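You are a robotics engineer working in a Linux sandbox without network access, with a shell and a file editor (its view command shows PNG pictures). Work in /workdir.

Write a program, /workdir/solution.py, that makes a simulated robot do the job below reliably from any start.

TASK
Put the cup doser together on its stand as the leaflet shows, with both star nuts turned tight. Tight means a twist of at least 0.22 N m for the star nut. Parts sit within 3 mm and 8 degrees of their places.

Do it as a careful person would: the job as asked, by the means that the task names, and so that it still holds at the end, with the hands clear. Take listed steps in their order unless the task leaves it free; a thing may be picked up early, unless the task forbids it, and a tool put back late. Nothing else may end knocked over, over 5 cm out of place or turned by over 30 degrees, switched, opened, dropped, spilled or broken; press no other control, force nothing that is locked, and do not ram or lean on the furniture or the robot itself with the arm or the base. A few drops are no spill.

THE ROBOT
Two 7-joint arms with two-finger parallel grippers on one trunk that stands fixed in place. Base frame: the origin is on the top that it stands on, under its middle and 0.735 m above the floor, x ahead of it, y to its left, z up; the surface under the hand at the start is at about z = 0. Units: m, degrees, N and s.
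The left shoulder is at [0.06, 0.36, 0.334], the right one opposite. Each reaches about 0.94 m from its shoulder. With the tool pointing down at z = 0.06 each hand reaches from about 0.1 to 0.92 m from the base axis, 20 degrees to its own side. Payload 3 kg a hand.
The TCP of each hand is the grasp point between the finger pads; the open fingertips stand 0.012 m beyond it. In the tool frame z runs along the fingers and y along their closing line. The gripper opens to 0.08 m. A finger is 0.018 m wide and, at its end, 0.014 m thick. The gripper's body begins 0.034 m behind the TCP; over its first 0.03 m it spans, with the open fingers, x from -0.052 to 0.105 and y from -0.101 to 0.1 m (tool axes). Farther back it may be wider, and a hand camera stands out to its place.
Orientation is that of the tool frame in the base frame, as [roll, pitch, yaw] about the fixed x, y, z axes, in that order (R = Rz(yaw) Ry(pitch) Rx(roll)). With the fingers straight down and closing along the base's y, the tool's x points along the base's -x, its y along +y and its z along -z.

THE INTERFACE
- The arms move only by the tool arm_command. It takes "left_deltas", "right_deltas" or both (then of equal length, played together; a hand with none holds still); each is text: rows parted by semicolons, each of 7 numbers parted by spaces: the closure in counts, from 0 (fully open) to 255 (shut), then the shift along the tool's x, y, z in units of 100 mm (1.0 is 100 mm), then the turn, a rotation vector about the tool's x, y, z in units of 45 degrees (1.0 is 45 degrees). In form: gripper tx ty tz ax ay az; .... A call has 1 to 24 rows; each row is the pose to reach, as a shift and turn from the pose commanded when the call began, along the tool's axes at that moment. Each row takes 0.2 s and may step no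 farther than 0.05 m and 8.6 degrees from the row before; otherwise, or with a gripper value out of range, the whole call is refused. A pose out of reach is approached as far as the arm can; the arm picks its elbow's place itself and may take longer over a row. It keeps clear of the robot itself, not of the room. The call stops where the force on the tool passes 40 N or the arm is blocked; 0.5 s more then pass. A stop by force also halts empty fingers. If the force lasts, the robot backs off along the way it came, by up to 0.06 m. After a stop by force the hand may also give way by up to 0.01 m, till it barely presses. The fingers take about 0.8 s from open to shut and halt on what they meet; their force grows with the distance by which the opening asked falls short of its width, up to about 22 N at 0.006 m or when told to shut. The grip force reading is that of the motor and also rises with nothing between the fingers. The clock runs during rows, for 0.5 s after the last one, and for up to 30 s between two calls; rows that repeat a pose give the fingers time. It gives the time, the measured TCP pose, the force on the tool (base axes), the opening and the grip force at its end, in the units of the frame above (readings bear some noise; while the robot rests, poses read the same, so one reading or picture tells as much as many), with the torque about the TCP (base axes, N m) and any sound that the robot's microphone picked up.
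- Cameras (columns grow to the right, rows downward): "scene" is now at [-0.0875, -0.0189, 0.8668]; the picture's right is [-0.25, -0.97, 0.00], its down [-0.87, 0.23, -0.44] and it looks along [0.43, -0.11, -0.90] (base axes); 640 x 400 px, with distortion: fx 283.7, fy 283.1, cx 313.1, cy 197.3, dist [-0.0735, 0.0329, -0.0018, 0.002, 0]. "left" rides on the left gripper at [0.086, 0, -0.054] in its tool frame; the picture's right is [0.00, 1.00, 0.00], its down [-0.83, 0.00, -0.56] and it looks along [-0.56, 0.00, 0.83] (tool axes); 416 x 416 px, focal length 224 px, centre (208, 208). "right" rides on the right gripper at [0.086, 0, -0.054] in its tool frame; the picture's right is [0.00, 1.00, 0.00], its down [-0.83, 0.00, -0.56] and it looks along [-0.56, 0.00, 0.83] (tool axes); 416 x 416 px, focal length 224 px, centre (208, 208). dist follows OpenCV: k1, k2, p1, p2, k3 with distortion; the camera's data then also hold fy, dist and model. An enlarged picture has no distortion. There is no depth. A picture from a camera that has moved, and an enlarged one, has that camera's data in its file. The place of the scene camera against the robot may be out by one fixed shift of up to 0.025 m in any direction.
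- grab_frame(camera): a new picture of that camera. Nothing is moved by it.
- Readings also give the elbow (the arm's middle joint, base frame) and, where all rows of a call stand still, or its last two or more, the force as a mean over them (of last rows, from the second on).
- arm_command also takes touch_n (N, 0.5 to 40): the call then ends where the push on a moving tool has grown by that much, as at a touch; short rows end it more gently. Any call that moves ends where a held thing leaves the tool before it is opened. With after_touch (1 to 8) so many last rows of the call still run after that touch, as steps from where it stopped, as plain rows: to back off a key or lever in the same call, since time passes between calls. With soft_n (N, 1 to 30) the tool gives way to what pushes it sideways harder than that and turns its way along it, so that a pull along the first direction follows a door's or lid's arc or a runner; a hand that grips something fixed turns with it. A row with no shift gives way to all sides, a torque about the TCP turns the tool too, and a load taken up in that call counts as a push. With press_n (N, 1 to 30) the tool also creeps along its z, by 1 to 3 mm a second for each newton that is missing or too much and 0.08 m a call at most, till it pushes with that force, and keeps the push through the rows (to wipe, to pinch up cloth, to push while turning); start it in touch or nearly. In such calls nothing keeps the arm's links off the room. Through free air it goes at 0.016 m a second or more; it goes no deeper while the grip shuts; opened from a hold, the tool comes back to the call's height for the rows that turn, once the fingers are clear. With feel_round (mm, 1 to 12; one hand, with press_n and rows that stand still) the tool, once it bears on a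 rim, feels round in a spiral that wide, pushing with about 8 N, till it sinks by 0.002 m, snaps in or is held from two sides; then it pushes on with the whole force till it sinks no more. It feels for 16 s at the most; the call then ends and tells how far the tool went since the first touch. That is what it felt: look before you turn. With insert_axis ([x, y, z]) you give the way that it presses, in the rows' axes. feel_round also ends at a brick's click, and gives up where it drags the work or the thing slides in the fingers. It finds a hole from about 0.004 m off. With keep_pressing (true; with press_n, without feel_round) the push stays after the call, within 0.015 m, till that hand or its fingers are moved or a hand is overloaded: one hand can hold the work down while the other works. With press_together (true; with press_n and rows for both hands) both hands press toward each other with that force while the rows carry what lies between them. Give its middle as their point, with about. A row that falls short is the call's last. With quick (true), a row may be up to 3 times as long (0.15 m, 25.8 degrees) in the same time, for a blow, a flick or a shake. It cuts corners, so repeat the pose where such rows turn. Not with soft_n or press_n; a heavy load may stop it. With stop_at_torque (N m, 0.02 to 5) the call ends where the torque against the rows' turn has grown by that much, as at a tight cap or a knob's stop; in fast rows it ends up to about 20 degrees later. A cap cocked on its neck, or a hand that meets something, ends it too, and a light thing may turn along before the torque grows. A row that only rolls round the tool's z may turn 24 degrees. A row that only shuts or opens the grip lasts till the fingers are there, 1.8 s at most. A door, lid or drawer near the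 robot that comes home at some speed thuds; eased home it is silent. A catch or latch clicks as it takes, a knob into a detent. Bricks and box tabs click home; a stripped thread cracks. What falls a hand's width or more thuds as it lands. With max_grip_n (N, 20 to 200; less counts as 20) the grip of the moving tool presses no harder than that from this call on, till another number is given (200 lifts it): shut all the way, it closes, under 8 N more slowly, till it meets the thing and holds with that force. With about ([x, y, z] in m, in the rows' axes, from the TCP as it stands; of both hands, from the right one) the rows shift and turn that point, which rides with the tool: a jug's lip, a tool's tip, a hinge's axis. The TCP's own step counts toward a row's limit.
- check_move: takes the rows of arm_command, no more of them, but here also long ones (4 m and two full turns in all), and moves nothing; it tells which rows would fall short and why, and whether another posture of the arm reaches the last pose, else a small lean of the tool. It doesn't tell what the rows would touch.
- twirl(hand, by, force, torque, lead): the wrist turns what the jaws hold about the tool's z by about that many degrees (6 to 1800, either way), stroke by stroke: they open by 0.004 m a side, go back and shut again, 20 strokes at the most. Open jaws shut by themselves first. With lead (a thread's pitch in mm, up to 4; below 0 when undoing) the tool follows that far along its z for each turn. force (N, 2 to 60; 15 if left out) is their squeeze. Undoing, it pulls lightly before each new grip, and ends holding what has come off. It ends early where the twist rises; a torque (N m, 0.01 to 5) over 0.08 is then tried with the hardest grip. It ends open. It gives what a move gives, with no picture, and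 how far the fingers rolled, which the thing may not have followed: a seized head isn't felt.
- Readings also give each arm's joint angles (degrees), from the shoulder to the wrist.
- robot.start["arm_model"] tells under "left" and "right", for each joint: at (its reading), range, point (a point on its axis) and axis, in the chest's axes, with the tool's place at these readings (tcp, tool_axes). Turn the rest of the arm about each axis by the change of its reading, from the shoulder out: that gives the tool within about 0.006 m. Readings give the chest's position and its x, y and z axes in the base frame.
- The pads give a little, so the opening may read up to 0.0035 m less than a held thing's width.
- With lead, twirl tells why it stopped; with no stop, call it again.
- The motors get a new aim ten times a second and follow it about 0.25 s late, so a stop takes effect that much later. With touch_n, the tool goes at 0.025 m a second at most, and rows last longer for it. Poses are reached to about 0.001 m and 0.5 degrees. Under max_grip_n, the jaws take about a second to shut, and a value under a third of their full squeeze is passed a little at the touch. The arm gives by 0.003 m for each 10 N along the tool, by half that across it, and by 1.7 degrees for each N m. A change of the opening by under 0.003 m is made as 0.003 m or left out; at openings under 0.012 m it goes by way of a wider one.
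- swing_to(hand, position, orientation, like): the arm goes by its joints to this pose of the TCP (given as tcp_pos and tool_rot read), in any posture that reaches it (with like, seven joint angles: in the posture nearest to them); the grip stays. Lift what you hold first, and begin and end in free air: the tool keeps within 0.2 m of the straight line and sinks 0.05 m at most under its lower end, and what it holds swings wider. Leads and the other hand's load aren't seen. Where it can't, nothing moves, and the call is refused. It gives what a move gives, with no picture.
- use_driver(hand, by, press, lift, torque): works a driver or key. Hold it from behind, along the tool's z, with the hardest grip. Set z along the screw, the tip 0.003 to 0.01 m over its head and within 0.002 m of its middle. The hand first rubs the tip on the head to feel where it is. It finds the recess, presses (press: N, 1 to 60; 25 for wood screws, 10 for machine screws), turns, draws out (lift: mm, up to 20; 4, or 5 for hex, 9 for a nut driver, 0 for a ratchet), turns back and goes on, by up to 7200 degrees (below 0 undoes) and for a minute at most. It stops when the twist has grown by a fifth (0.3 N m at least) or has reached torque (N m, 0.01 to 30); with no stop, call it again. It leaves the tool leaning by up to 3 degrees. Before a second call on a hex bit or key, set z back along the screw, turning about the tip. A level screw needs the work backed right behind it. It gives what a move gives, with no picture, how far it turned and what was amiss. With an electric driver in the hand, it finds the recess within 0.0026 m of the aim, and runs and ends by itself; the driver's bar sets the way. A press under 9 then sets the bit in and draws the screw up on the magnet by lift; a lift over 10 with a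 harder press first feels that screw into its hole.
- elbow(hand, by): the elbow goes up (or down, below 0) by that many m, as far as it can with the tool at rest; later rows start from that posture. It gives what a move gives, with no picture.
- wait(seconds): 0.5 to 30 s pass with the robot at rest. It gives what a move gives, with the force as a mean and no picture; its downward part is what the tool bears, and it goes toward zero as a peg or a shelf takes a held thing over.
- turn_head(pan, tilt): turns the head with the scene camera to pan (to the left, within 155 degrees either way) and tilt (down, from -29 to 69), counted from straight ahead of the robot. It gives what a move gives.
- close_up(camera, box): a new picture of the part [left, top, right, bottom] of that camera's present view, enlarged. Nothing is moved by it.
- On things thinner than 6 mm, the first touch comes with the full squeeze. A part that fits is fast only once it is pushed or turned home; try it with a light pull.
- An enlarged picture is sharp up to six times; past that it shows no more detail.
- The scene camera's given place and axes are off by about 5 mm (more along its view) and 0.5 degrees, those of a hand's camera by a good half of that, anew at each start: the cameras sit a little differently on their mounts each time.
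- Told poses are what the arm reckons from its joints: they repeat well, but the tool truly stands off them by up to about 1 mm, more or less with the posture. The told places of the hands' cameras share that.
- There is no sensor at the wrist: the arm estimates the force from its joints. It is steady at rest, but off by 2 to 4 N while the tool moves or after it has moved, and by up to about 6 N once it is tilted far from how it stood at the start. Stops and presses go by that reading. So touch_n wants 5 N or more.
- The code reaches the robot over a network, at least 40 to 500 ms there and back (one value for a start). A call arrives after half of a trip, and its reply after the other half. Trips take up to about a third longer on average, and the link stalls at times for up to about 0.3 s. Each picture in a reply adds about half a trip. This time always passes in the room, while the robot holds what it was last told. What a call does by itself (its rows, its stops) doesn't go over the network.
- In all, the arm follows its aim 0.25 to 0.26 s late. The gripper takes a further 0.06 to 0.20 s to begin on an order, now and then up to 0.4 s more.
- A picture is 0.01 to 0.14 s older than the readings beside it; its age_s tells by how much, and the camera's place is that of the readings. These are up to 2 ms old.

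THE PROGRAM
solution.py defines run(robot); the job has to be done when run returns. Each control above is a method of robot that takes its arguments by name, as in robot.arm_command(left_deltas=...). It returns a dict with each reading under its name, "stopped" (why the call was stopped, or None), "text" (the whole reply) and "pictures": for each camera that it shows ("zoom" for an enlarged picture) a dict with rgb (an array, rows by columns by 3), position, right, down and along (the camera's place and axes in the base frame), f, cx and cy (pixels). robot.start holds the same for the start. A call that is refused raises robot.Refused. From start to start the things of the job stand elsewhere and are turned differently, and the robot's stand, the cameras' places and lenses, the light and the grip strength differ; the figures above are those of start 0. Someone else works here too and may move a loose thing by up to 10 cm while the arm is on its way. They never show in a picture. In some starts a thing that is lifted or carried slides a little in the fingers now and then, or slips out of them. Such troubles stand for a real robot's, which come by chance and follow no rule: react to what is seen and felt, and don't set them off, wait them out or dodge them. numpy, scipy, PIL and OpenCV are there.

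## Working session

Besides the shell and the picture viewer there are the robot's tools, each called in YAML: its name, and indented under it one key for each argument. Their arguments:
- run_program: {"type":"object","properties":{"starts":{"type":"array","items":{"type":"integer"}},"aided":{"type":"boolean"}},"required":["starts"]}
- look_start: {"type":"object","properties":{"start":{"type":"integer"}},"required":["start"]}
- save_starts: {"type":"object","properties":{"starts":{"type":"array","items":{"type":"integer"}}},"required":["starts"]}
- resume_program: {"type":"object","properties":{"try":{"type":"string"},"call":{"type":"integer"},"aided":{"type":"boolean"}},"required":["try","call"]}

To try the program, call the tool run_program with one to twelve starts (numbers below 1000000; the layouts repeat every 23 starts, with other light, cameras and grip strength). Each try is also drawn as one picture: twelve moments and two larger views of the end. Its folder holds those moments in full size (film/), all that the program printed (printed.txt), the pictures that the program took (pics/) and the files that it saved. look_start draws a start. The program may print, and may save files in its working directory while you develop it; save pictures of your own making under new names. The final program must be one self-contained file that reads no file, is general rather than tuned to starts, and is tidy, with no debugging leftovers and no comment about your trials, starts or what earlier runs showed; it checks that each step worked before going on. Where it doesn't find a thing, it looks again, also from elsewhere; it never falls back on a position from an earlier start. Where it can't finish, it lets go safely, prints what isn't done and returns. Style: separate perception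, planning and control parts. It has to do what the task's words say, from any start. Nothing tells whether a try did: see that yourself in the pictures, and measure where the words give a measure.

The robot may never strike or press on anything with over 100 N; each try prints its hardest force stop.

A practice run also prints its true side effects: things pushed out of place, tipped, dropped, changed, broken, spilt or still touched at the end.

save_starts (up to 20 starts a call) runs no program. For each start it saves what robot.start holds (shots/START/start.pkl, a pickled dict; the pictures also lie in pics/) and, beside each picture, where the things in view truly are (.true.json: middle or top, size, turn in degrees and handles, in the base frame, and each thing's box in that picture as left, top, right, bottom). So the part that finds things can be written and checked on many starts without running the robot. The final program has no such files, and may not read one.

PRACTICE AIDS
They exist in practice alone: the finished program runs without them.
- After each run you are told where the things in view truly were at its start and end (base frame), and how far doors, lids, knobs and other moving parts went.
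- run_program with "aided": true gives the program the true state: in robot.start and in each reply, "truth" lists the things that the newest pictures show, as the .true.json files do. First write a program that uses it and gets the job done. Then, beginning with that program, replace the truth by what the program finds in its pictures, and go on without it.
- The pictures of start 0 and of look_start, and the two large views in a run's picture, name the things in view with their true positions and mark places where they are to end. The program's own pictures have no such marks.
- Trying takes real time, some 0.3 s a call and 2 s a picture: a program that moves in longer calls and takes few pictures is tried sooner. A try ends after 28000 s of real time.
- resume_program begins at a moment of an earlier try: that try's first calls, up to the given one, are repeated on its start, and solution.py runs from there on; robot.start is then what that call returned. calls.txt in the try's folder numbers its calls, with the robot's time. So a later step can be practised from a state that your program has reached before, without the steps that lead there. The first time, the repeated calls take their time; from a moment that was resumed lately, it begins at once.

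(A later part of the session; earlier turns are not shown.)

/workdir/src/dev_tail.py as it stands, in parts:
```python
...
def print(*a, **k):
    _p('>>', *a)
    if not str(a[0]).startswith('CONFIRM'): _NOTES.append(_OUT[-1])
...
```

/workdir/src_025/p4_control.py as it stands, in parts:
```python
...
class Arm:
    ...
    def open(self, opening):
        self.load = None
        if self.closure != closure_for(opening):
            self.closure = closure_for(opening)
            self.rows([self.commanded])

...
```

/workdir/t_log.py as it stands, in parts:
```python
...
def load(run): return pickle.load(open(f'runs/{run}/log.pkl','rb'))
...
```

View /workdir/runs/027_start22/film.png

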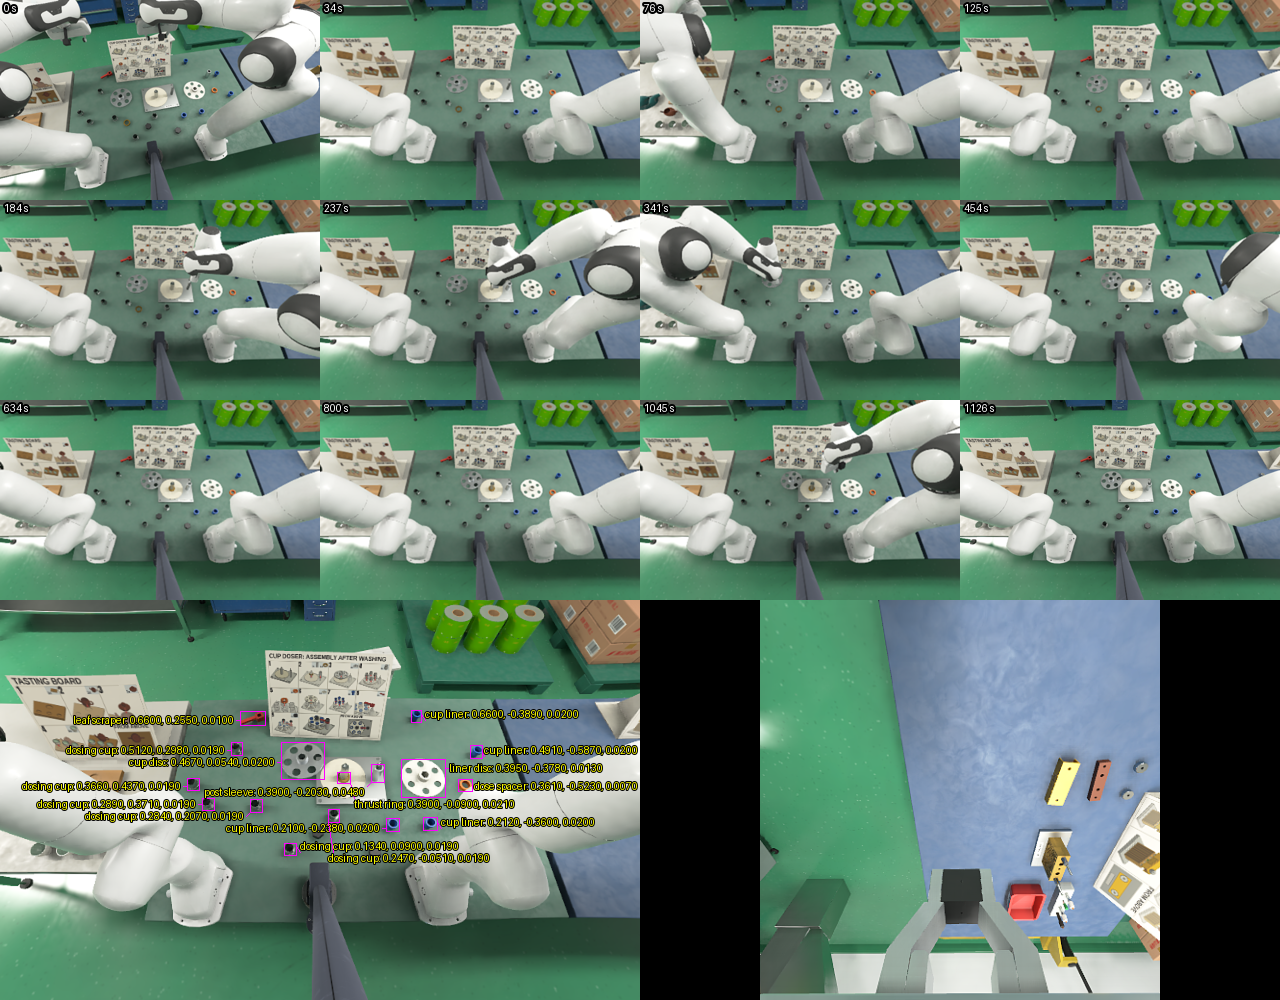

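```bash
cd /workdir && awk -F'[][]' '$2>=684 && $2<=712' runs/027_start18/dev.txt | cut -c1-260 | head -24; echo ...; awk -F'[][]' '$2>=766 && $2<=783' runs/027_start18/dev.txt | cut -c1-200 | head -14; echo START20; grep -n "passed\|40 N\|press_home" runs/027_start20/dev.txt | cut -c1-260 | head -4;  awk -F'[][]' '$2>=95 && $2<=135' runs/027_start20/dev.txt | grep -v "swung\|measure" | cut -c1-240 | head -24
```

```text
[685]   locate p103 sight cup liner sup 0.71 shown 1.00 col 0.94 d [0.18 1.14 0.07] r [-0.08  0.08  2.72]
[685] grip left cup liner [0.258, -0.387] cost 3.4 tilt 17 q [ 46.8  60.3  36.3  69.6 -17.3  55.2 106.1] t=1143.5 real=1172 cpu=136
[687]   locate p104 sight cup liner sup 0.59 shown 1.00 col 0.98 d [ 0.39  0.3  -0.11] r [ 0.03 -0.11 -5.52]
[691]   fit p105 measure_load cup liner sup 0.58 shown 0.90 col 0.99 d [-0.25  0.15  0.13] r [ 0.08 -0.28 -0.21]
[691]   locate p105 measure_load cup liner sup 0.59 shown 0.90 col 1.00 d [0.29 0.39 0.01] r [ 0.38 -1.06 -0.57]
[691] put_down  t=1154.3 real=1179 cpu=136
[693]   call arm_command left {} stopped: stopped in row 3 (left hand): the arm was blocked (arm near the other arm) [0.2768, -0.3723, 0.1149] F [1.6, 4.7, -1.2] T [-0.71, 0.43, -0.1] w 0.0329 {'t': 1156.7}
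[693]   swung None left 2 [ 46.4  59.6  36.6  70.8 -18.2  55.1 103.9] dq [-23.  21.  36. -19. -12. -13. 121.] elbow off 0.126 err 0.1420 117.05
[693] >> Trying again: the left arm was stopped on its way.
[693] fit_part ==== 16 cup liner t=1156.7 real=1182 cpu=137
[693] line_up left nudge -0.3 w 0.0329 held [-10.1427   0.3227  42.1486] t=1156.7 real=1182 cpu=137
[693] put_down  t=1156.7 real=1182 cpu=137
[695]   call arm_command left {} stopped: stopped in row 2 (left hand): the arm was blocked (arm near the other arm) [0.2769, -0.3723, 0.1149] F [1.3, 3.1, -1.9] T [-0.47, 0.34, -0.16] w 0.0329 {'t': 1158.5}
[695]   swung None left 2 [ 46.4  59.6  36.5  70.8 -18.2  55.1 103.9] dq [-19.  20.  34. -18. -19. -14.  97.] elbow off 0.115 err 0.1424 87.05
[695] >> Trying again: the left arm was stopped on its way.
[695] fit_part ==== 16 cup liner t=1158.5 real=1184 cpu=138
[695] line_up left nudge -0.3 w 0.0329 held [-10.1427   0.3227  42.1486] t=1158.5 real=1184 cpu=138
[695] put_down  t=1158.5 real=1184 cpu=138
[704]   swung True left 2 [ 68.2  38.7   1.9  89.7  -7.9  68.3 -16. ] dq [-1.  0.  2. -0. -1.  0.  1.] elbow off 0.003 err 0.0009 0.33
[707]   call arm_command left {'touch_n': 5} stopped: stopped in row 8 (left hand): the force on the tool changed by as much as was asked [0.3003, -0.2338, 0.0435] F [3.5, 1.5, -1.4] T [-0.45, 0.45, 0.09] w 0.0329 {'t': 1178.0}
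[709] >> Trying again: the cup liner has to be gripped anew.
[709] fit_part ==== 16 cup liner t=1181.2 real=1202 cpu=139
[712]   swung True left 1 [ 57.2  32.4  11.4 107.2  -9.3  41.4 -46.3] dq [-9.  1. 10. -0. -8.  1.  5.] elbow off 0.025 err 0.0003 0.17
...
[767]   fit p115 sight_seat stand sup 0.82 shown 0.16 d [ 0.19 -0.07  0.49] r [-0.01 -0.   -0.  ]
[767] HEIGHT scraper 1.4 tcp 0.1627
[767] fit_part ==== 18 star nut t=1268.7 real=1312 cpu=145
[772]   swung True left 2 [ 58.8  33.    0.  105.3   0.   41.8 -69.9] dq [ 1.  0. -1. -0.  1.  0. -0.] elbow off 0.003 err 0.0004 0.34
[774]   locate p116 sight star nut sup 0.70 shown 1.00 col 0.99 d [-0.65 -0.21  0.32] r [-0.04  0.01  0.19]
[774]   locate p116 sight star nut sup 0.74 shown 1.00 col 1.00 d [-1.69 -0.21  0.09] r [ 0.01  0.08 -0.45]
[774] grip left star nut [0.393, -0.193] cost 7.3 tilt 0 q [ 58.8  33.    0.  105.3   0.   41.8 -69.9] t=1277.1 real=1320 cpu=149
[776]   locate p117 sight star nut sup 0.02 shown 1.00 col 0.00 d [-0.2   0.24 -0.01] r [-0.   -0.    4.28]
[778]   locate p118 sight star nut sup 0.01 shown 1.00 col 0.00 d [-1.01  1.74  0.  ] r [0.   0.   2.48]
[779]   locate p119 sight star nut sup 0.02 shown 1.00 col 0.00 d [-0.27 -0.11 -0.  ] r [-0.   -0.    4.31]
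[779]   locate p118 sight star nut sup 0.75 shown 1.00 col 0.99 d [ 0.77 -0.26  0.02] r [-0.    0.08  0.35]
[779]   discover [118] 1 ['star nut [0.333, -0.204]'] missing [] cpu 1
[779] >> Trying again: the star nut is no longer where it was.
[779] fit_part ==== 18 star nut t=1285.0 real=1327 cpu=151
START20
62:[118] press_home 3.1 t=223.6 real=306 cpu=75
63:[122]   call arm_command right {'touch_n': 28} stopped: stopped in row 10 (right hand): the force on the tool passed its limit at 40 N (the readings are from after the stop) [0.3904, -0.2523, 0.0958] F [-1.1, 1.3, 0.1] T [-0.09, 0.08, -0.09] w 0.0214 {'t': 
292:[445] press_home 4.6 t=755.7 real=801 cpu=122
312:[485] press_home 3.9 t=809.5 real=869 cpu=126
[99]   locate p23 sight post sleeve sup 0.58 shown 1.00 col 0.21 d [-0.5   0.57  0.1 ] r [0.06 0.2  0.59]
[99] grip right post sleeve [0.534, -0.132] cost 27.2 tilt 0 q [ 38.8  13.9 -12.9 131.9   5.5  34.7  -8.2] t=193.3 real=280 cpu=74
[101]   locate p24 sight post sleeve sup 0.56 shown 1.00 col 0.19 d [-0.22  0.05  0.17] r [ 0.05  0.27 -2.43]
[104] line_up right nudge -0.3 w 0.0293 held [-0.2765  0.     70.1995] t=203.1 real=286 cpu=74
[110]   fit p25 sight_seat stand sup 0.66 shown 0.69 d [-0.26 -0.67  0.12] r [0.   0.01 0.04]
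[112]   fit p26 sight_seat stand sup 0.68 shown 0.52 d [-0.15  0.26  0.26] r [ 0.01  0.01 -0.02]
[113] enter seated 81.7 short 6.0 t=212.3 real=296 cpu=74
[114]   pushed 6  to 164.7 at 164.7 F [0.1, 0.2, -0.4]
[115]   pushed 14  to 87.7 at 87.9 F [-0.2, -0.5, 0.3]
[118]   fit p27 sight_seat stand sup 0.61 shown 0.86 d [ 0.13 -0.05  0.39] r [ 0.   -0.    0.04]
[118] HEIGHT post sleeve 3.1 tcp 0.2152
[118] press_home 3.1 t=223.6 real=306 cpu=75
[122]   call arm_command right {'touch_n': 28} stopped: stopped in row 10 (right hand): the force on the tool passed its limit at 40 N (the readings are from after the stop) [0.3904, -0.2523, 0.0958] F [-1.1, 1.3, 0.1] T [-0.09, 0.08, -0.09
[122]   pushed 28  to 87.7 at 95.8 F [-1.1, 1.3, 0.1]
[126]   fit p28 sight_seat stand sup 0.63 shown 0.84 d [0.23 0.26 0.49] r [0.01 0.01 0.02]
[126] HEIGHT post sleeve 3.1 tcp 0.2151
[126] fit_part ==== 1 thrust ring t=235.3 real=314 cpu=76
[131]   locate p29 sight thrust ring sup 0.80 shown 1.00 col 0.60 d [ 1.41 -0.94 -0.03] r [-0.02  0.    2.09]
[131]   locate p29 sight dose spacer sup 0.78 shown 0.81 col 0.65 d [-0.68 -1.17 -0.02] r [-0.01  0.04 -3.33]
[131]   locate p29 sight dosing cup sup 0.50 shown 0.95 col 0.63 d [-2.42 -0.7  -0.15] r [ 0.05 -0.03  0.62]
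[131] grip right thrust ring [0.26, 0.041] cost 66.0 tilt 0 q [ 59.6   7.9   3.8 147.3  -1.5  24.9 -40.2] t=243.4 real=324 cpu=80
[133]   locate p30 sight thrust ring sup 0.80 shown 1.00 col 0.78 d [-0.21  0.89 -0.01] r [0.01 0.01 3.1 ]
```

```bash
cd /workdir && awk -F'[][]' '$2>=179 && $2<=316' runs/027_start22/dev.txt | grep "discover\|examine" | cut -c1-120 | head -8; python3 - <<'EOF'
import pickle,numpy as np
L=pickle.load(open('runs/027_start22/log.pkl','rb'))
print([(i,p['cam'],p['call']) for i,p in enumerate(L['pics']) if 42<i<66])
EOF
python3 t_log.py 027_start22 v/a.png 44r 51r 52r 59r 61r 62r
```

```text
[179]   discover [43, 44, 45, 46, 47, 48, 49, 50] 1 [] missing ['cup disc'] cpu 10
[179]   discover [43, 44, 45, 46, 47, 48, 49, 50] 3 [] missing ['cup disc'] cpu 14
[185]   discover [51] 1 [] missing ['cup disc'] cpu 5
[185]   discover [51] 3 [] missing ['cup disc'] cpu 8
[198]   discover [52] 1 [] missing ['cup disc'] cpu 2
[198]   discover [52] 3 [] missing ['cup disc'] cpu 3
[206]   discover [53] 1 [] missing ['cup disc'] cpu 2
[206]   discover [53] 3 [] missing ['cup disc'] cpu 2
[(43, 'scene', 179), (44, 'scene', 179), (45, 'scene', 179), (46, 'scene', 179), (47, 'scene', 179), (48, 'scene', 179), (49, 'scene', 179), (50, 'scene', 179), (51, 'left', 185), (52, 'right', 198), (53, 'right', 206), (54, 'right', 214), (55, 'left', 227), (56, 'right', 243), (57, 'right', 251), (58, 'left', 269), (59, 'right', 286), (60, 'right', 290), (61, 'right', 295), (62, 'right', 300), (63, 'right', 306), (64, 'right', 316), (65, 'scene', 332)]
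```

View /workdir/v/a.png

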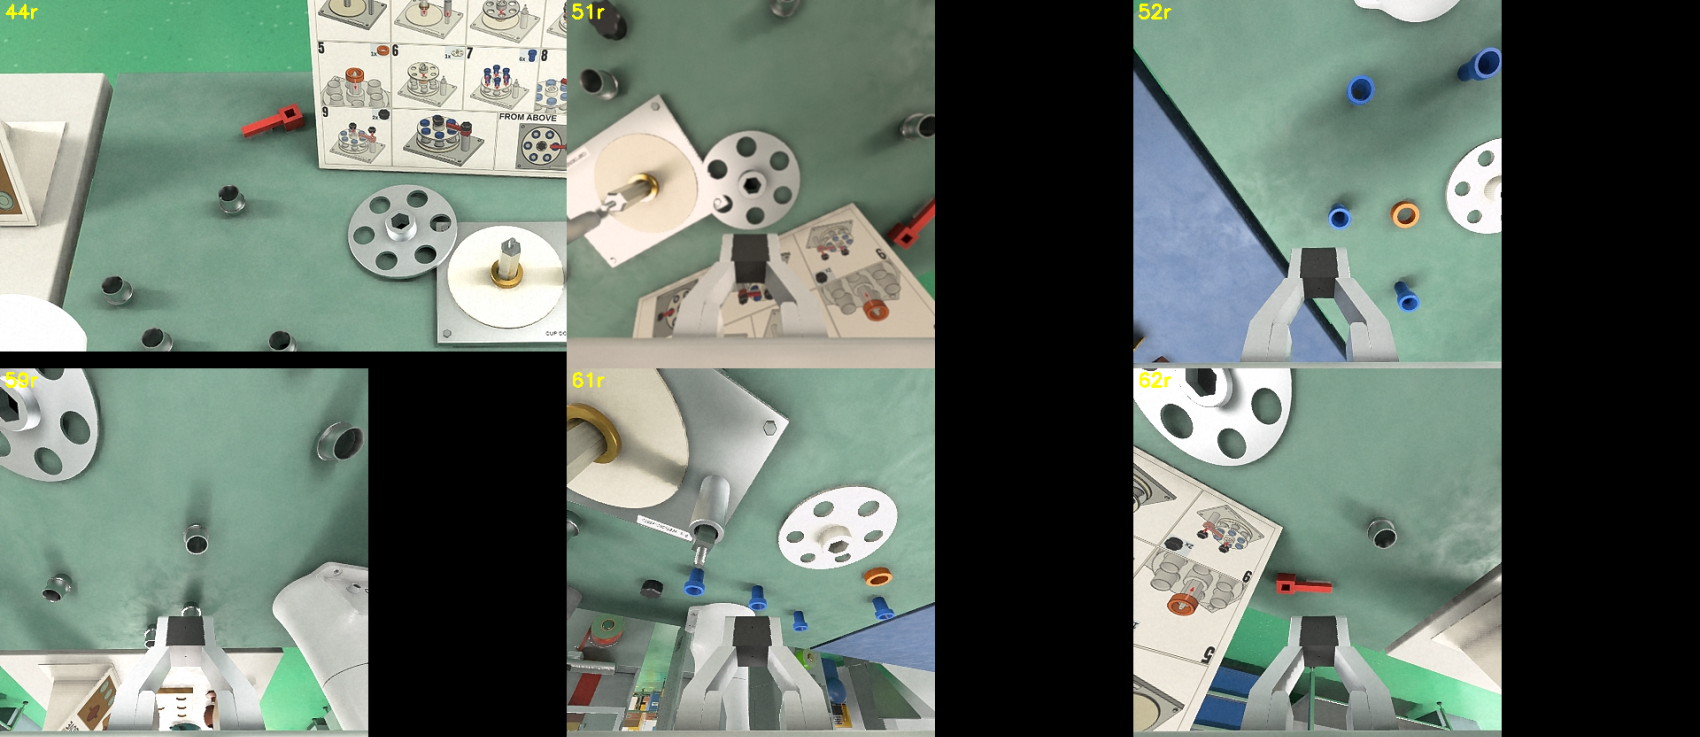

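```bash
cd /workdir && wc -l src/*.py && cat src/p1_geometry.py
```

```text
   142 src/dev_tail.py
   445 src/p1_geometry.py
   506 src/p2_perception.py
   492 src/p3_planning.py
   304 src/p4_control.py
   582 src/p5_task.py
  2471 total
"""Assembles the cup doser on its stand, in the order of the leaflet.

Sections: geometry (poses and measured shapes), perception (edge models matched to
pictures), planning (reach and clearance), control (the arms and the head) and the job itself.
Lengths are in metres and angles in degrees, except that shapes are given in millimetres.
"""
import copy
import functools
import itertools
from dataclasses import dataclass

import cv2
import numpy as np
from scipy.optimize import least_squares
from scipy.spatial import cKDTree
from scipy.spatial.transform import Rotation

MM = 0.001


# --------------------------------------------------------------------------------------
# Geometry
# --------------------------------------------------------------------------------------

def make_pose(position=(0, 0, 0), rotation=np.eye(3)):
    pose = np.eye(4)
    pose[:3, :3], pose[:3, 3] = rotation, position
    return pose


def shift(x=0.0, y=0.0, z=0.0):
    return make_pose((x, y, z))


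def spin(rotation_vector):
    return Rotation.from_rotvec(rotation_vector, degrees=True).as_matrix()


def turn(x=0.0, y=0.0, z=0.0):
    return make_pose(rotation=spin([x, y, z]))


def rotation_vector(pose):
    return Rotation.from_matrix(pose[:3, :3]).as_rotvec(degrees=True)


def inverse(pose):
    return make_pose(-pose[:3, :3].T @ pose[:3, 3], pose[:3, :3].T)


def apply(pose, points):
    return np.asarray(points) @ pose[:3, :3].T + pose[:3, 3]


def heading(pose):
    return np.degrees(np.arctan2(pose[1, 0], pose[0, 0]))


def lean(pose):
    """Angle between a pose's z axis and the vertical."""
    return np.degrees(np.arccos(np.clip(pose[2, 2], -1, 1)))


def lying(pose):
    return 45 < lean(pose) < 135


def bearing(pose):
    """The heading of a pose's z axis if that lies nearly level, otherwise of its x axis."""
    return np.degrees(np.arctan2(*pose[1::-1, 2])) if lying(pose) else heading(pose)


def apart(a, b):
    """Distance and angle between two poses."""
    return np.linalg.norm(a[:3, 3] - b[:3, 3]), np.linalg.norm(rotation_vector(inverse(a) @ b))


def close(a, b, distance, angle):
    return all(np.less(apart(a, b), (distance, angle)))


def blend(a, b, share):
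    return make_pose(a[:3, 3] + (b[:3, 3] - a[:3, 3]) * share,
                     a[:3, :3] @ spin(rotation_vector(inverse(a) @ b) * share))


def between(a, b, step, angle):
    """Evenly spaced poses after a, up to and including b."""
    count = int(np.ceil(max(*np.divide(apart(a, b), (step, angle)), 1e-6)))
    return [blend(a, b, share) for share in np.arange(1, count + 1) / count]


def at_level(pose, z):
    return shift(z=z - pose[2, 3]) @ pose


def unit(degrees):
    angle = np.radians(degrees)
    return np.stack([np.cos(angle), np.sin(angle)], -1)


def at_height(points, z):
    return np.c_[points, np.broadcast_to(z, len(points))]


def slab_span(start, direction, half):
    """Where lines enter and leave the slab |s| < half."""
    direction = np.where(np.abs(direction) < 1e-9, 1e-9, direction)
    a, b = (-half - start) / direction, (half - start) / direction
    return np.minimum(a, b), np.maximum(a, b)


class Circle:
    def __init__(self, radius, centre=(0, 0)):
        self.radius, self.centre = radius * MM, np.array(centre) * MM

    def loop(self, spacing):
        """Points along the outline and its directions there."""
        angles = np.linspace(0, 360, max(10, int(2 * np.pi * self.radius / spacing)), endpoint=False)
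        return self.centre + self.radius * unit(angles), unit(angles + 90)

    def extremes(self, eye):
        """The places of the upright edges that are seen from an eye."""
        offset = eye[:2] - self.centre
        if np.hypot(*offset) <= self.radius:
            return np.zeros((0, 2))
        spread = np.arccos(self.radius / np.hypot(*offset)) * np.array([1, -1])
        return self.centre + self.radius * unit(np.degrees(np.arctan2(offset[1], offset[0]) + spread))

    def span(self, start, direction, grow):
        start = start - self.centre
        a, b = (direction ** 2).sum(1) + 1e-14, (start * direction).sum(1)
        root = np.sqrt(np.maximum(b * b - a * ((start ** 2).sum(1) - (self.radius + grow) ** 2), 0))
        return (-b - root) / a, (-b + root) / a

    def distance(self, points):
        return np.hypot(points[:, 0] - self.centre[0], points[:, 1] - self.centre[1]) - self.radius


class Polygon:
    """A convex outline with pairs of parallel sides; the first pair faces along x."""

    def __init__(self, widths, centre=(0, 0)):
        self.halves, self.centre = np.array(widths) * MM / 2, np.array(centre) * MM
        sides = unit(np.arange(2 * len(widths)) * 180 / len(widths))
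        self.normals, halves = sides[:len(widths)], np.tile(self.halves, 2)
        self.corners = self.centre + [np.linalg.solve(sides[[i - 1, i]], halves[[i - 1, i]])
                                      for i in range(len(sides))]

    def loop(self, spacing):
        points, directions = [], []
        for a, b in zip(self.corners, np.roll(self.corners, -1, 0)):
            count = max(2, int(np.hypot(*(b - a)) / spacing))
            points.append(a + np.outer((np.arange(count) + 0.5) / count, b - a))
            directions.append(np.tile((b - a) / np.hypot(*(b - a)), (count, 1)))
        return np.vstack(points), np.vstack(directions)

    def extremes(self, eye):
        return self.corners

    def span(self, start, direction, grow):
        enter, leave = slab_span((start - self.centre) @ self.normals.T, direction @ self.normals.T,
                                 self.halves + grow)
        return enter.max(1), leave.min(1)

    def distance(self, points):
        return (np.abs((points[:, :2] - self.centre) @ self.normals.T) - self.halves).max(1)


def rectangle(x0, x1, y0, y1):
    return Polygon((abs(x1 - x0), abs(y1 - y0)), ((x0 + x1) / 2, (y0 + y1) / 2))


def hexagon(width):
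    return Polygon((width,) * 3)


def star(radius, depth, z):
    """Edge points and directions of a six-lobed outline with a lobe along x."""
    angles = np.arange(0, 360, 5.0)
    points = unit(angles) * (radius + depth * np.cos(np.radians(6 * angles)))[:, None] * MM
    directions = np.roll(points, -1, 0) - np.roll(points, 1, 0)
    return at_height(points, z * MM), at_height(directions / np.hypot(*directions.T)[:, None], 0)


class Block:
    """An upright prism with holes through it. `edges` names those that show in pictures."""

    def __init__(self, outline, bottom, top, holes=(), edges='top bottom sides', spacing=1.5):
        self.outline, self.holes, self.edges = outline, holes, edges
        self.bottom, self.top, self.spacing = bottom * MM, top * MM, spacing * MM

    def loops(self):
        for outline in (self.outline, *self.holes):
            points, directions = outline.loop(self.spacing)
            for name, z in (('top', self.top), ('bottom', self.bottom)):
                if name in self.edges:
                    yield at_height(points, z), at_height(directions, 0)

    def sides(self, eye):
        heights = np.arange(self.bottom + self.spacing, self.top - self.spacing / 2, self.spacing)
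        for place in self.outline.extremes(eye) if 'sides' in self.edges else ():
            yield at_height(np.tile(place, (len(heights), 1)), heights), np.tile([0, 0, 1.0], (len(heights), 1))

    def hides(self, points, sight, grow):
        enter, leave = slab_span(points[:, 2] - (self.top + self.bottom) / 2, sight[:, 2],
                                 (self.top - self.bottom) / 2 + grow)
        near, far = self.outline.span(points[:, :2], sight[:, :2], grow)
        enter, leave = np.maximum(np.maximum(enter, near), 0), np.minimum(np.minimum(leave, far), 1)
        hidden = enter < leave
        for hole in self.holes if hidden.any() else ():
            near, far = hole.span(points[:, :2], sight[:, :2], -grow)
            hidden &= (near > enter) | (far < leave)
        return hidden

    def distance(self, points):
        return np.maximum(self.outline.distance(points),
                          np.maximum(points[:, 2] - self.top, self.bottom - points[:, 2]))

    def surface(self):
        spacing = max(4 * MM, 1.5 * self.spacing)
        rim = np.vstack([self.outline.loop(spacing)[0], getattr(self.outline, 'corners', np.zeros((0, 2)))])
        levels = np.linspace(self.bottom, self.top, int((self.top - self.bottom) / (1.5 * spacing)) + 2)
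        face = np.array(list(itertools.product(*(np.arange(a, b, 1.5 * spacing)
                                                 for a, b in zip(rim.min(0), rim.max(0))))))
        return np.vstack([at_height(rim, z) for z in levels]
                         + [at_height(face[self.outline.distance(face) < 0], self.top)])


class Shape:
    """A rigid body made of blocks, with the edges by which it is recognised."""

    def __init__(self, *blocks, loops=()):
        self.blocks = blocks
        self.loops = [loop for block in blocks for loop in block.loops()] + list(loops)
        self.surface = np.vstack([block.surface for block in blocks])
        self.low, self.high = self.surface.min(0), self.surface.max(0)
        self.middle, self.height = (self.low + self.high) / 2, self.high[2]
        self.radius = np.linalg.norm(self.surface - self.middle, axis=1).max()

    def edges(self, eye):
        lines = self.loops + [side for block in self.blocks for side in block.sides(eye)]
        return np.vstack([points for points, _ in lines]), np.vstack([along for _, along in lines])

    def hides(self, points, eye, grow):
        """Which of the points this shape, thickened by `grow`, hides from the eye."""
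        return np.any([block.hides(points, eye - points, grow) for block in self.blocks], axis=0)

    def distance(self, points, limit):
        """How near the points come to this shape (below zero: inside it), up to `limit`."""
        points = points[np.all((points > self.low - limit) & (points < self.high + limit), axis=1)]
        return min(block.distance(points[(points[:, 2] > block.bottom - limit) & (points[:, 2] < block.top + limit)])
                   .min(initial=limit) for block in self.blocks)


def tube(inner, outer, bottom, top, **options):
    return Block(Circle(outer), bottom, top, [Circle(inner)], **options)


def box(x0, x1, y0, y1, bottom, top, edges='', **options):
    return Block(rectangle(x0, x1, y0, y1), bottom, top, edges=edges, **options)


def disc(hole_radius, hub_radius):
    holes = [Circle(hole_radius, HOLE_CIRCLE / MM * unit(60 * i)) for i in range(6)]
    return Shape(Block(Circle(77.7), 0, 6, holes, edges='top', spacing=3),
                 Block(Circle(hub_radius), 6, 26, [hexagon(24.3)], edges='top sides', spacing=2))


@functools.lru_cache(maxsize=64)
def hand_shape(opening):
    """The gripper with its camera, in the tool frame."""
    half = opening / MM / 2
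    fingers = [box(-wide, wide, side * (half + inner), side * (half + outer), back, front)
               for side in (1, -1)
               for wide, inner, outer, back, front in ((9, 0, 14.5, -6, 12), (10, 6, 21, -14, -6),
                                                       (10.5, 11, 26.5, -34, -14))]
    return Shape(*fingers, box(-22, 22, -103, 103, -118, -34, spacing=8), box(-53, -22, -17, 17, -81, -43),
                 box(69, 106, -14, 14, -83, -46), box(22, 69, -8, 8, -98, -70),
                 Block(Circle(47), -290, -95, edges='', spacing=12),
                 box(-35, 35, 0, 90, -162, -118, spacing=12))


HOLE_CIRCLE = 55 * MM
POST = 112 * MM

# The stand's origin is under the shaft, and its x axis points at the post.
STAND = Shape(box(-95, 144.5, -99, 88, 0, 12, edges='top', spacing=4),
              Block(Circle(79.8), 12, 16, edges='top', spacing=3),
              Block(hexagon(24), 16, 87.5, spacing=2), Block(hexagon(19), 87.5, 91, edges='top'),
              Block(Circle(3.9), 91, 107, edges='sides'),
              Block(Polygon((14, 14), (112, 0)), 12, 100, spacing=2),
              Block(Polygon((10, 10), (112, 0)), 100, 103, edges='top'),
              Block(Circle(3.9, (112, 0)), 103, 119, edges='sides'))

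# The leaflet's origin is the middle of its lower edge; its z axis is the printed side.
LEAFLET = Shape(box(0, 305, -210, 210, -4, 0, edges='top', spacing=6))
LEAFLET_SLOPE = turn(y=-63.5)
LEAFLET_PROP = Shape(*(box(0.5 * z, 190 - 0.3 * z, -210, 210, z - 25, z, spacing=10) for z in range(25, 226, 25)))

# The room that is left to whatever stands beside the table. Its x axis points away from the table's edge.
BESIDE = Shape(box(25, 725, -550, 550, 0, 290, spacing=10))


def mast_x(z):
    """Where the mast, which leans back, stands at a height."""
    return -0.13 * (z - 0.11)


def arm_bases(foot, shoulder):
    return [block for y in (-360, 360) for block in (
        Block(Circle(shoulder, (60, y)), 150, 420, edges='', spacing=6),
        Block(Circle(foot, (60, y)), 0, 152, edges='', spacing=5), box(-95, 60, y - foot, y + foot, 0, 152, spacing=5))]


# The mast and the arms' bases, and the berth that the robot gives the latter when it moves.
TRUNK = Shape(Block(Circle(48), 0, 92, edges='', spacing=4), box(-108, 71, -30, 30, 90, 110, spacing=3),
              *(Block(Circle(22, (mast_x(z * MM) / MM, 0)), z, z + 60, edges='', spacing=6)
                for z in range(110, 660, 60)), *arm_bases(76, 60))
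BERTH = Shape(*arm_bases(104, 80))


@dataclass(frozen=True, eq=False)
class Kind:
    """A kind of part. Its origin is the middle of its underside, as it is fitted."""
    name: str
    shape: Shape
    colour: str
    share: float          # the least share of its area that shows this colour
    symmetry: int = 1     # how many turns about z look alike; 0 for a round part
    width: float = 0.0    # across the place where it is gripped
    overlap: float = 0.0  # how far the fingertips reach down past its top
    tumbles: tuple = ()   # the tilts, other than upright, at which it comes to rest
    push_fit: bool = False

    @property
    def steel(self):
        """Bright steel has no colour of its own: it is dark inside, and mirrors the room and the table outside."""
        return self.colour == 'dark'


RING = Kind('thrust ring', Shape(tube(14.5, 21.7, 0, 10)), 'brass', 0.08, 0, 44 * MM, 8 * MM)
SLEEVE = Kind('post sleeve', Shape(tube(10.25, 14.8, 0, 71, spacing=2)), 'dark', 0.05, 0, 30 * MM, 13 * MM, (90,))
CUP_DISC = Kind('cup disc', disc(15.3, 20.2), 'pale', 0.3, 6, 41 * MM, 11 * MM)
CUP = Kind('dosing cup', Shape(tube(13.7, 15, 0, 38.5), tube(15, 18.4, 14.5, 17)),
           'dark', 0.15, 0, 30 * MM, 12 * MM, (99, 180))
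SPACER = Kind('dose spacer', Shape(tube(14.5, 20.8, 0, 14)), 'orange', 0.1, 0, 42 * MM, 9 * MM)
LINER_DISC = Kind('liner disc', disc(12.3, 20.7), 'pale', 0.3, 6, 42 * MM, 13 * MM)
LINER = Kind('cup liner', Shape(tube(10, 12, 1, 30, edges='bottom sides'), tube(10, 11, 0, 1, edges=''),
                                tube(13, 16.9, 30, 40, edges='top sides'), tube(10, 16.9, 30, 31, edges='bottom')),
             'blue', 0.4, 0, 34 * MM, 8 * MM, (80, 180), push_fit=True)
SCRAPER = Kind('scraper', Shape(Block(Polygon((29.7, 29.7)), 0, 20, [Polygon((14.7, 14.7))]),
                                box(-78, -15, -7, 7, 11, 20, edges='top bottom sides', spacing=2.5),
                                box(-76, -33, -3, 3, 0, 11)), 'red', 0.45, 1, 30 * MM, 13 * MM)
NUT = Kind('star nut', Shape(Block(Circle(17), 0, 6, edges='bottom'), Block(Circle(17), 6, 20.5, edges=''),
                             loops=[star(16.5, 1.5, 22), star(18.5, 1.5, 20)]),
           'grey', 0.6, 6, 35 * MM, 8 * MM, (90, 180))
KINDS = (RING, SLEEVE, CUP_DISC, CUP, SPACER, LINER_DISC, LINER, SCRAPER, NUT)
LOOK_ALIKES = {SLEEVE, CUP, NUT}


@dataclass(frozen=True, eq=False)
class Seat:
    """Where a part belongs: on the stand, or on the disc that `on` names."""
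    kind: Kind
    pose: np.ndarray
    depth: float          # how far the part slides on its shaft or in its hole
    on: Kind = None


def holes(kind, on, z, depth):
    return [Seat(kind, shift(*HOLE_CIRCLE * unit(60 * i), z), depth, on) for i in range(6)]


# The leaflet's steps 2 to 9.
SEATS = [Seat(SLEEVE, shift(POST, 0, 12 * MM), 91 * MM), Seat(RING, shift(z=16 * MM), 75 * MM),
         Seat(CUP_DISC, shift(z=26 * MM), 65 * MM),
         *holes(CUP, CUP_DISC, -8.5 * MM, 14.5 * MM),
         Seat(SPACER, shift(z=52 * MM), 39 * MM),
         Seat(LINER_DISC, shift(z=66 * MM), 25 * MM),
         *holes(LINER, LINER_DISC, -24 * MM, 30 * MM),
         Seat(SCRAPER, shift(POST, 0, 83 * MM), 20 * MM),
         Seat(NUT, shift(z=92 * MM), 15 * MM), Seat(NUT, shift(POST, 0, 103 * MM), 16 * MM)]


def last_seat(kind):
    return next(seat for seat in reversed(SEATS) if seat.kind is kind)


@dataclass(eq=False)
class Body:
    """A shape at a pose; `kind` is given for the doser's parts."""
    shape: Shape
    pose: np.ndarray
    kind: Kind = None

    @property
    def middle(self):
        return apply(self.pose, self.shape.middle)

    @property
    def surface(self):
        return apply(self.pose, self.shape.surface)

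    @property
    def lowest(self):
        return self.surface[:, 2].min()

    def moved(self, pose):
        return Body(self.shape, pose, self.kind)


def part_at(kind, pose):
    return Body(kind.shape, pose, kind)


def grounded(kind, pose):
    """A part's pose, raised or lowered until it touches the table."""
    return shift(z=-apply(pose, kind.shape.surface)[:, 2].min()) @ pose


def resting(kind, yaw, tilt):
    """A pose on the table. A nut that lies on its side rests on two of its lobes."""
    return grounded(kind, turn(z=yaw) @ turn(y=tilt) @ turn(z=30 if tilt % 180 else 0))


def nearest_rest(kind, pose):
    return min((0, *kind.tumbles), key=lambda tilt: abs(tilt - lean(pose)))


def over(part, pose):
    """A part with the height and attitude of a pose, above the place where it is."""
    return part.moved(shift(*(part.middle - apply(pose, part.shape.middle))[:2]) @ pose)


def at_rest(part, level=0.0):
    """A part, put straight in the nearest of the ways in which it can rest on a level."""
    tilt = nearest_rest(part.kind, part.pose)
    yaw = bearing(part.pose) if part.kind.symmetry or tilt % 180 else 0
    return over(part, shift(z=level) @ resting(part.kind, yaw, tilt))


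def levelled(body):
    return body.moved(make_pose(body.pose[:3, 3] * (1, 1, 0), spin([0, 0, heading(body.pose)])))
```

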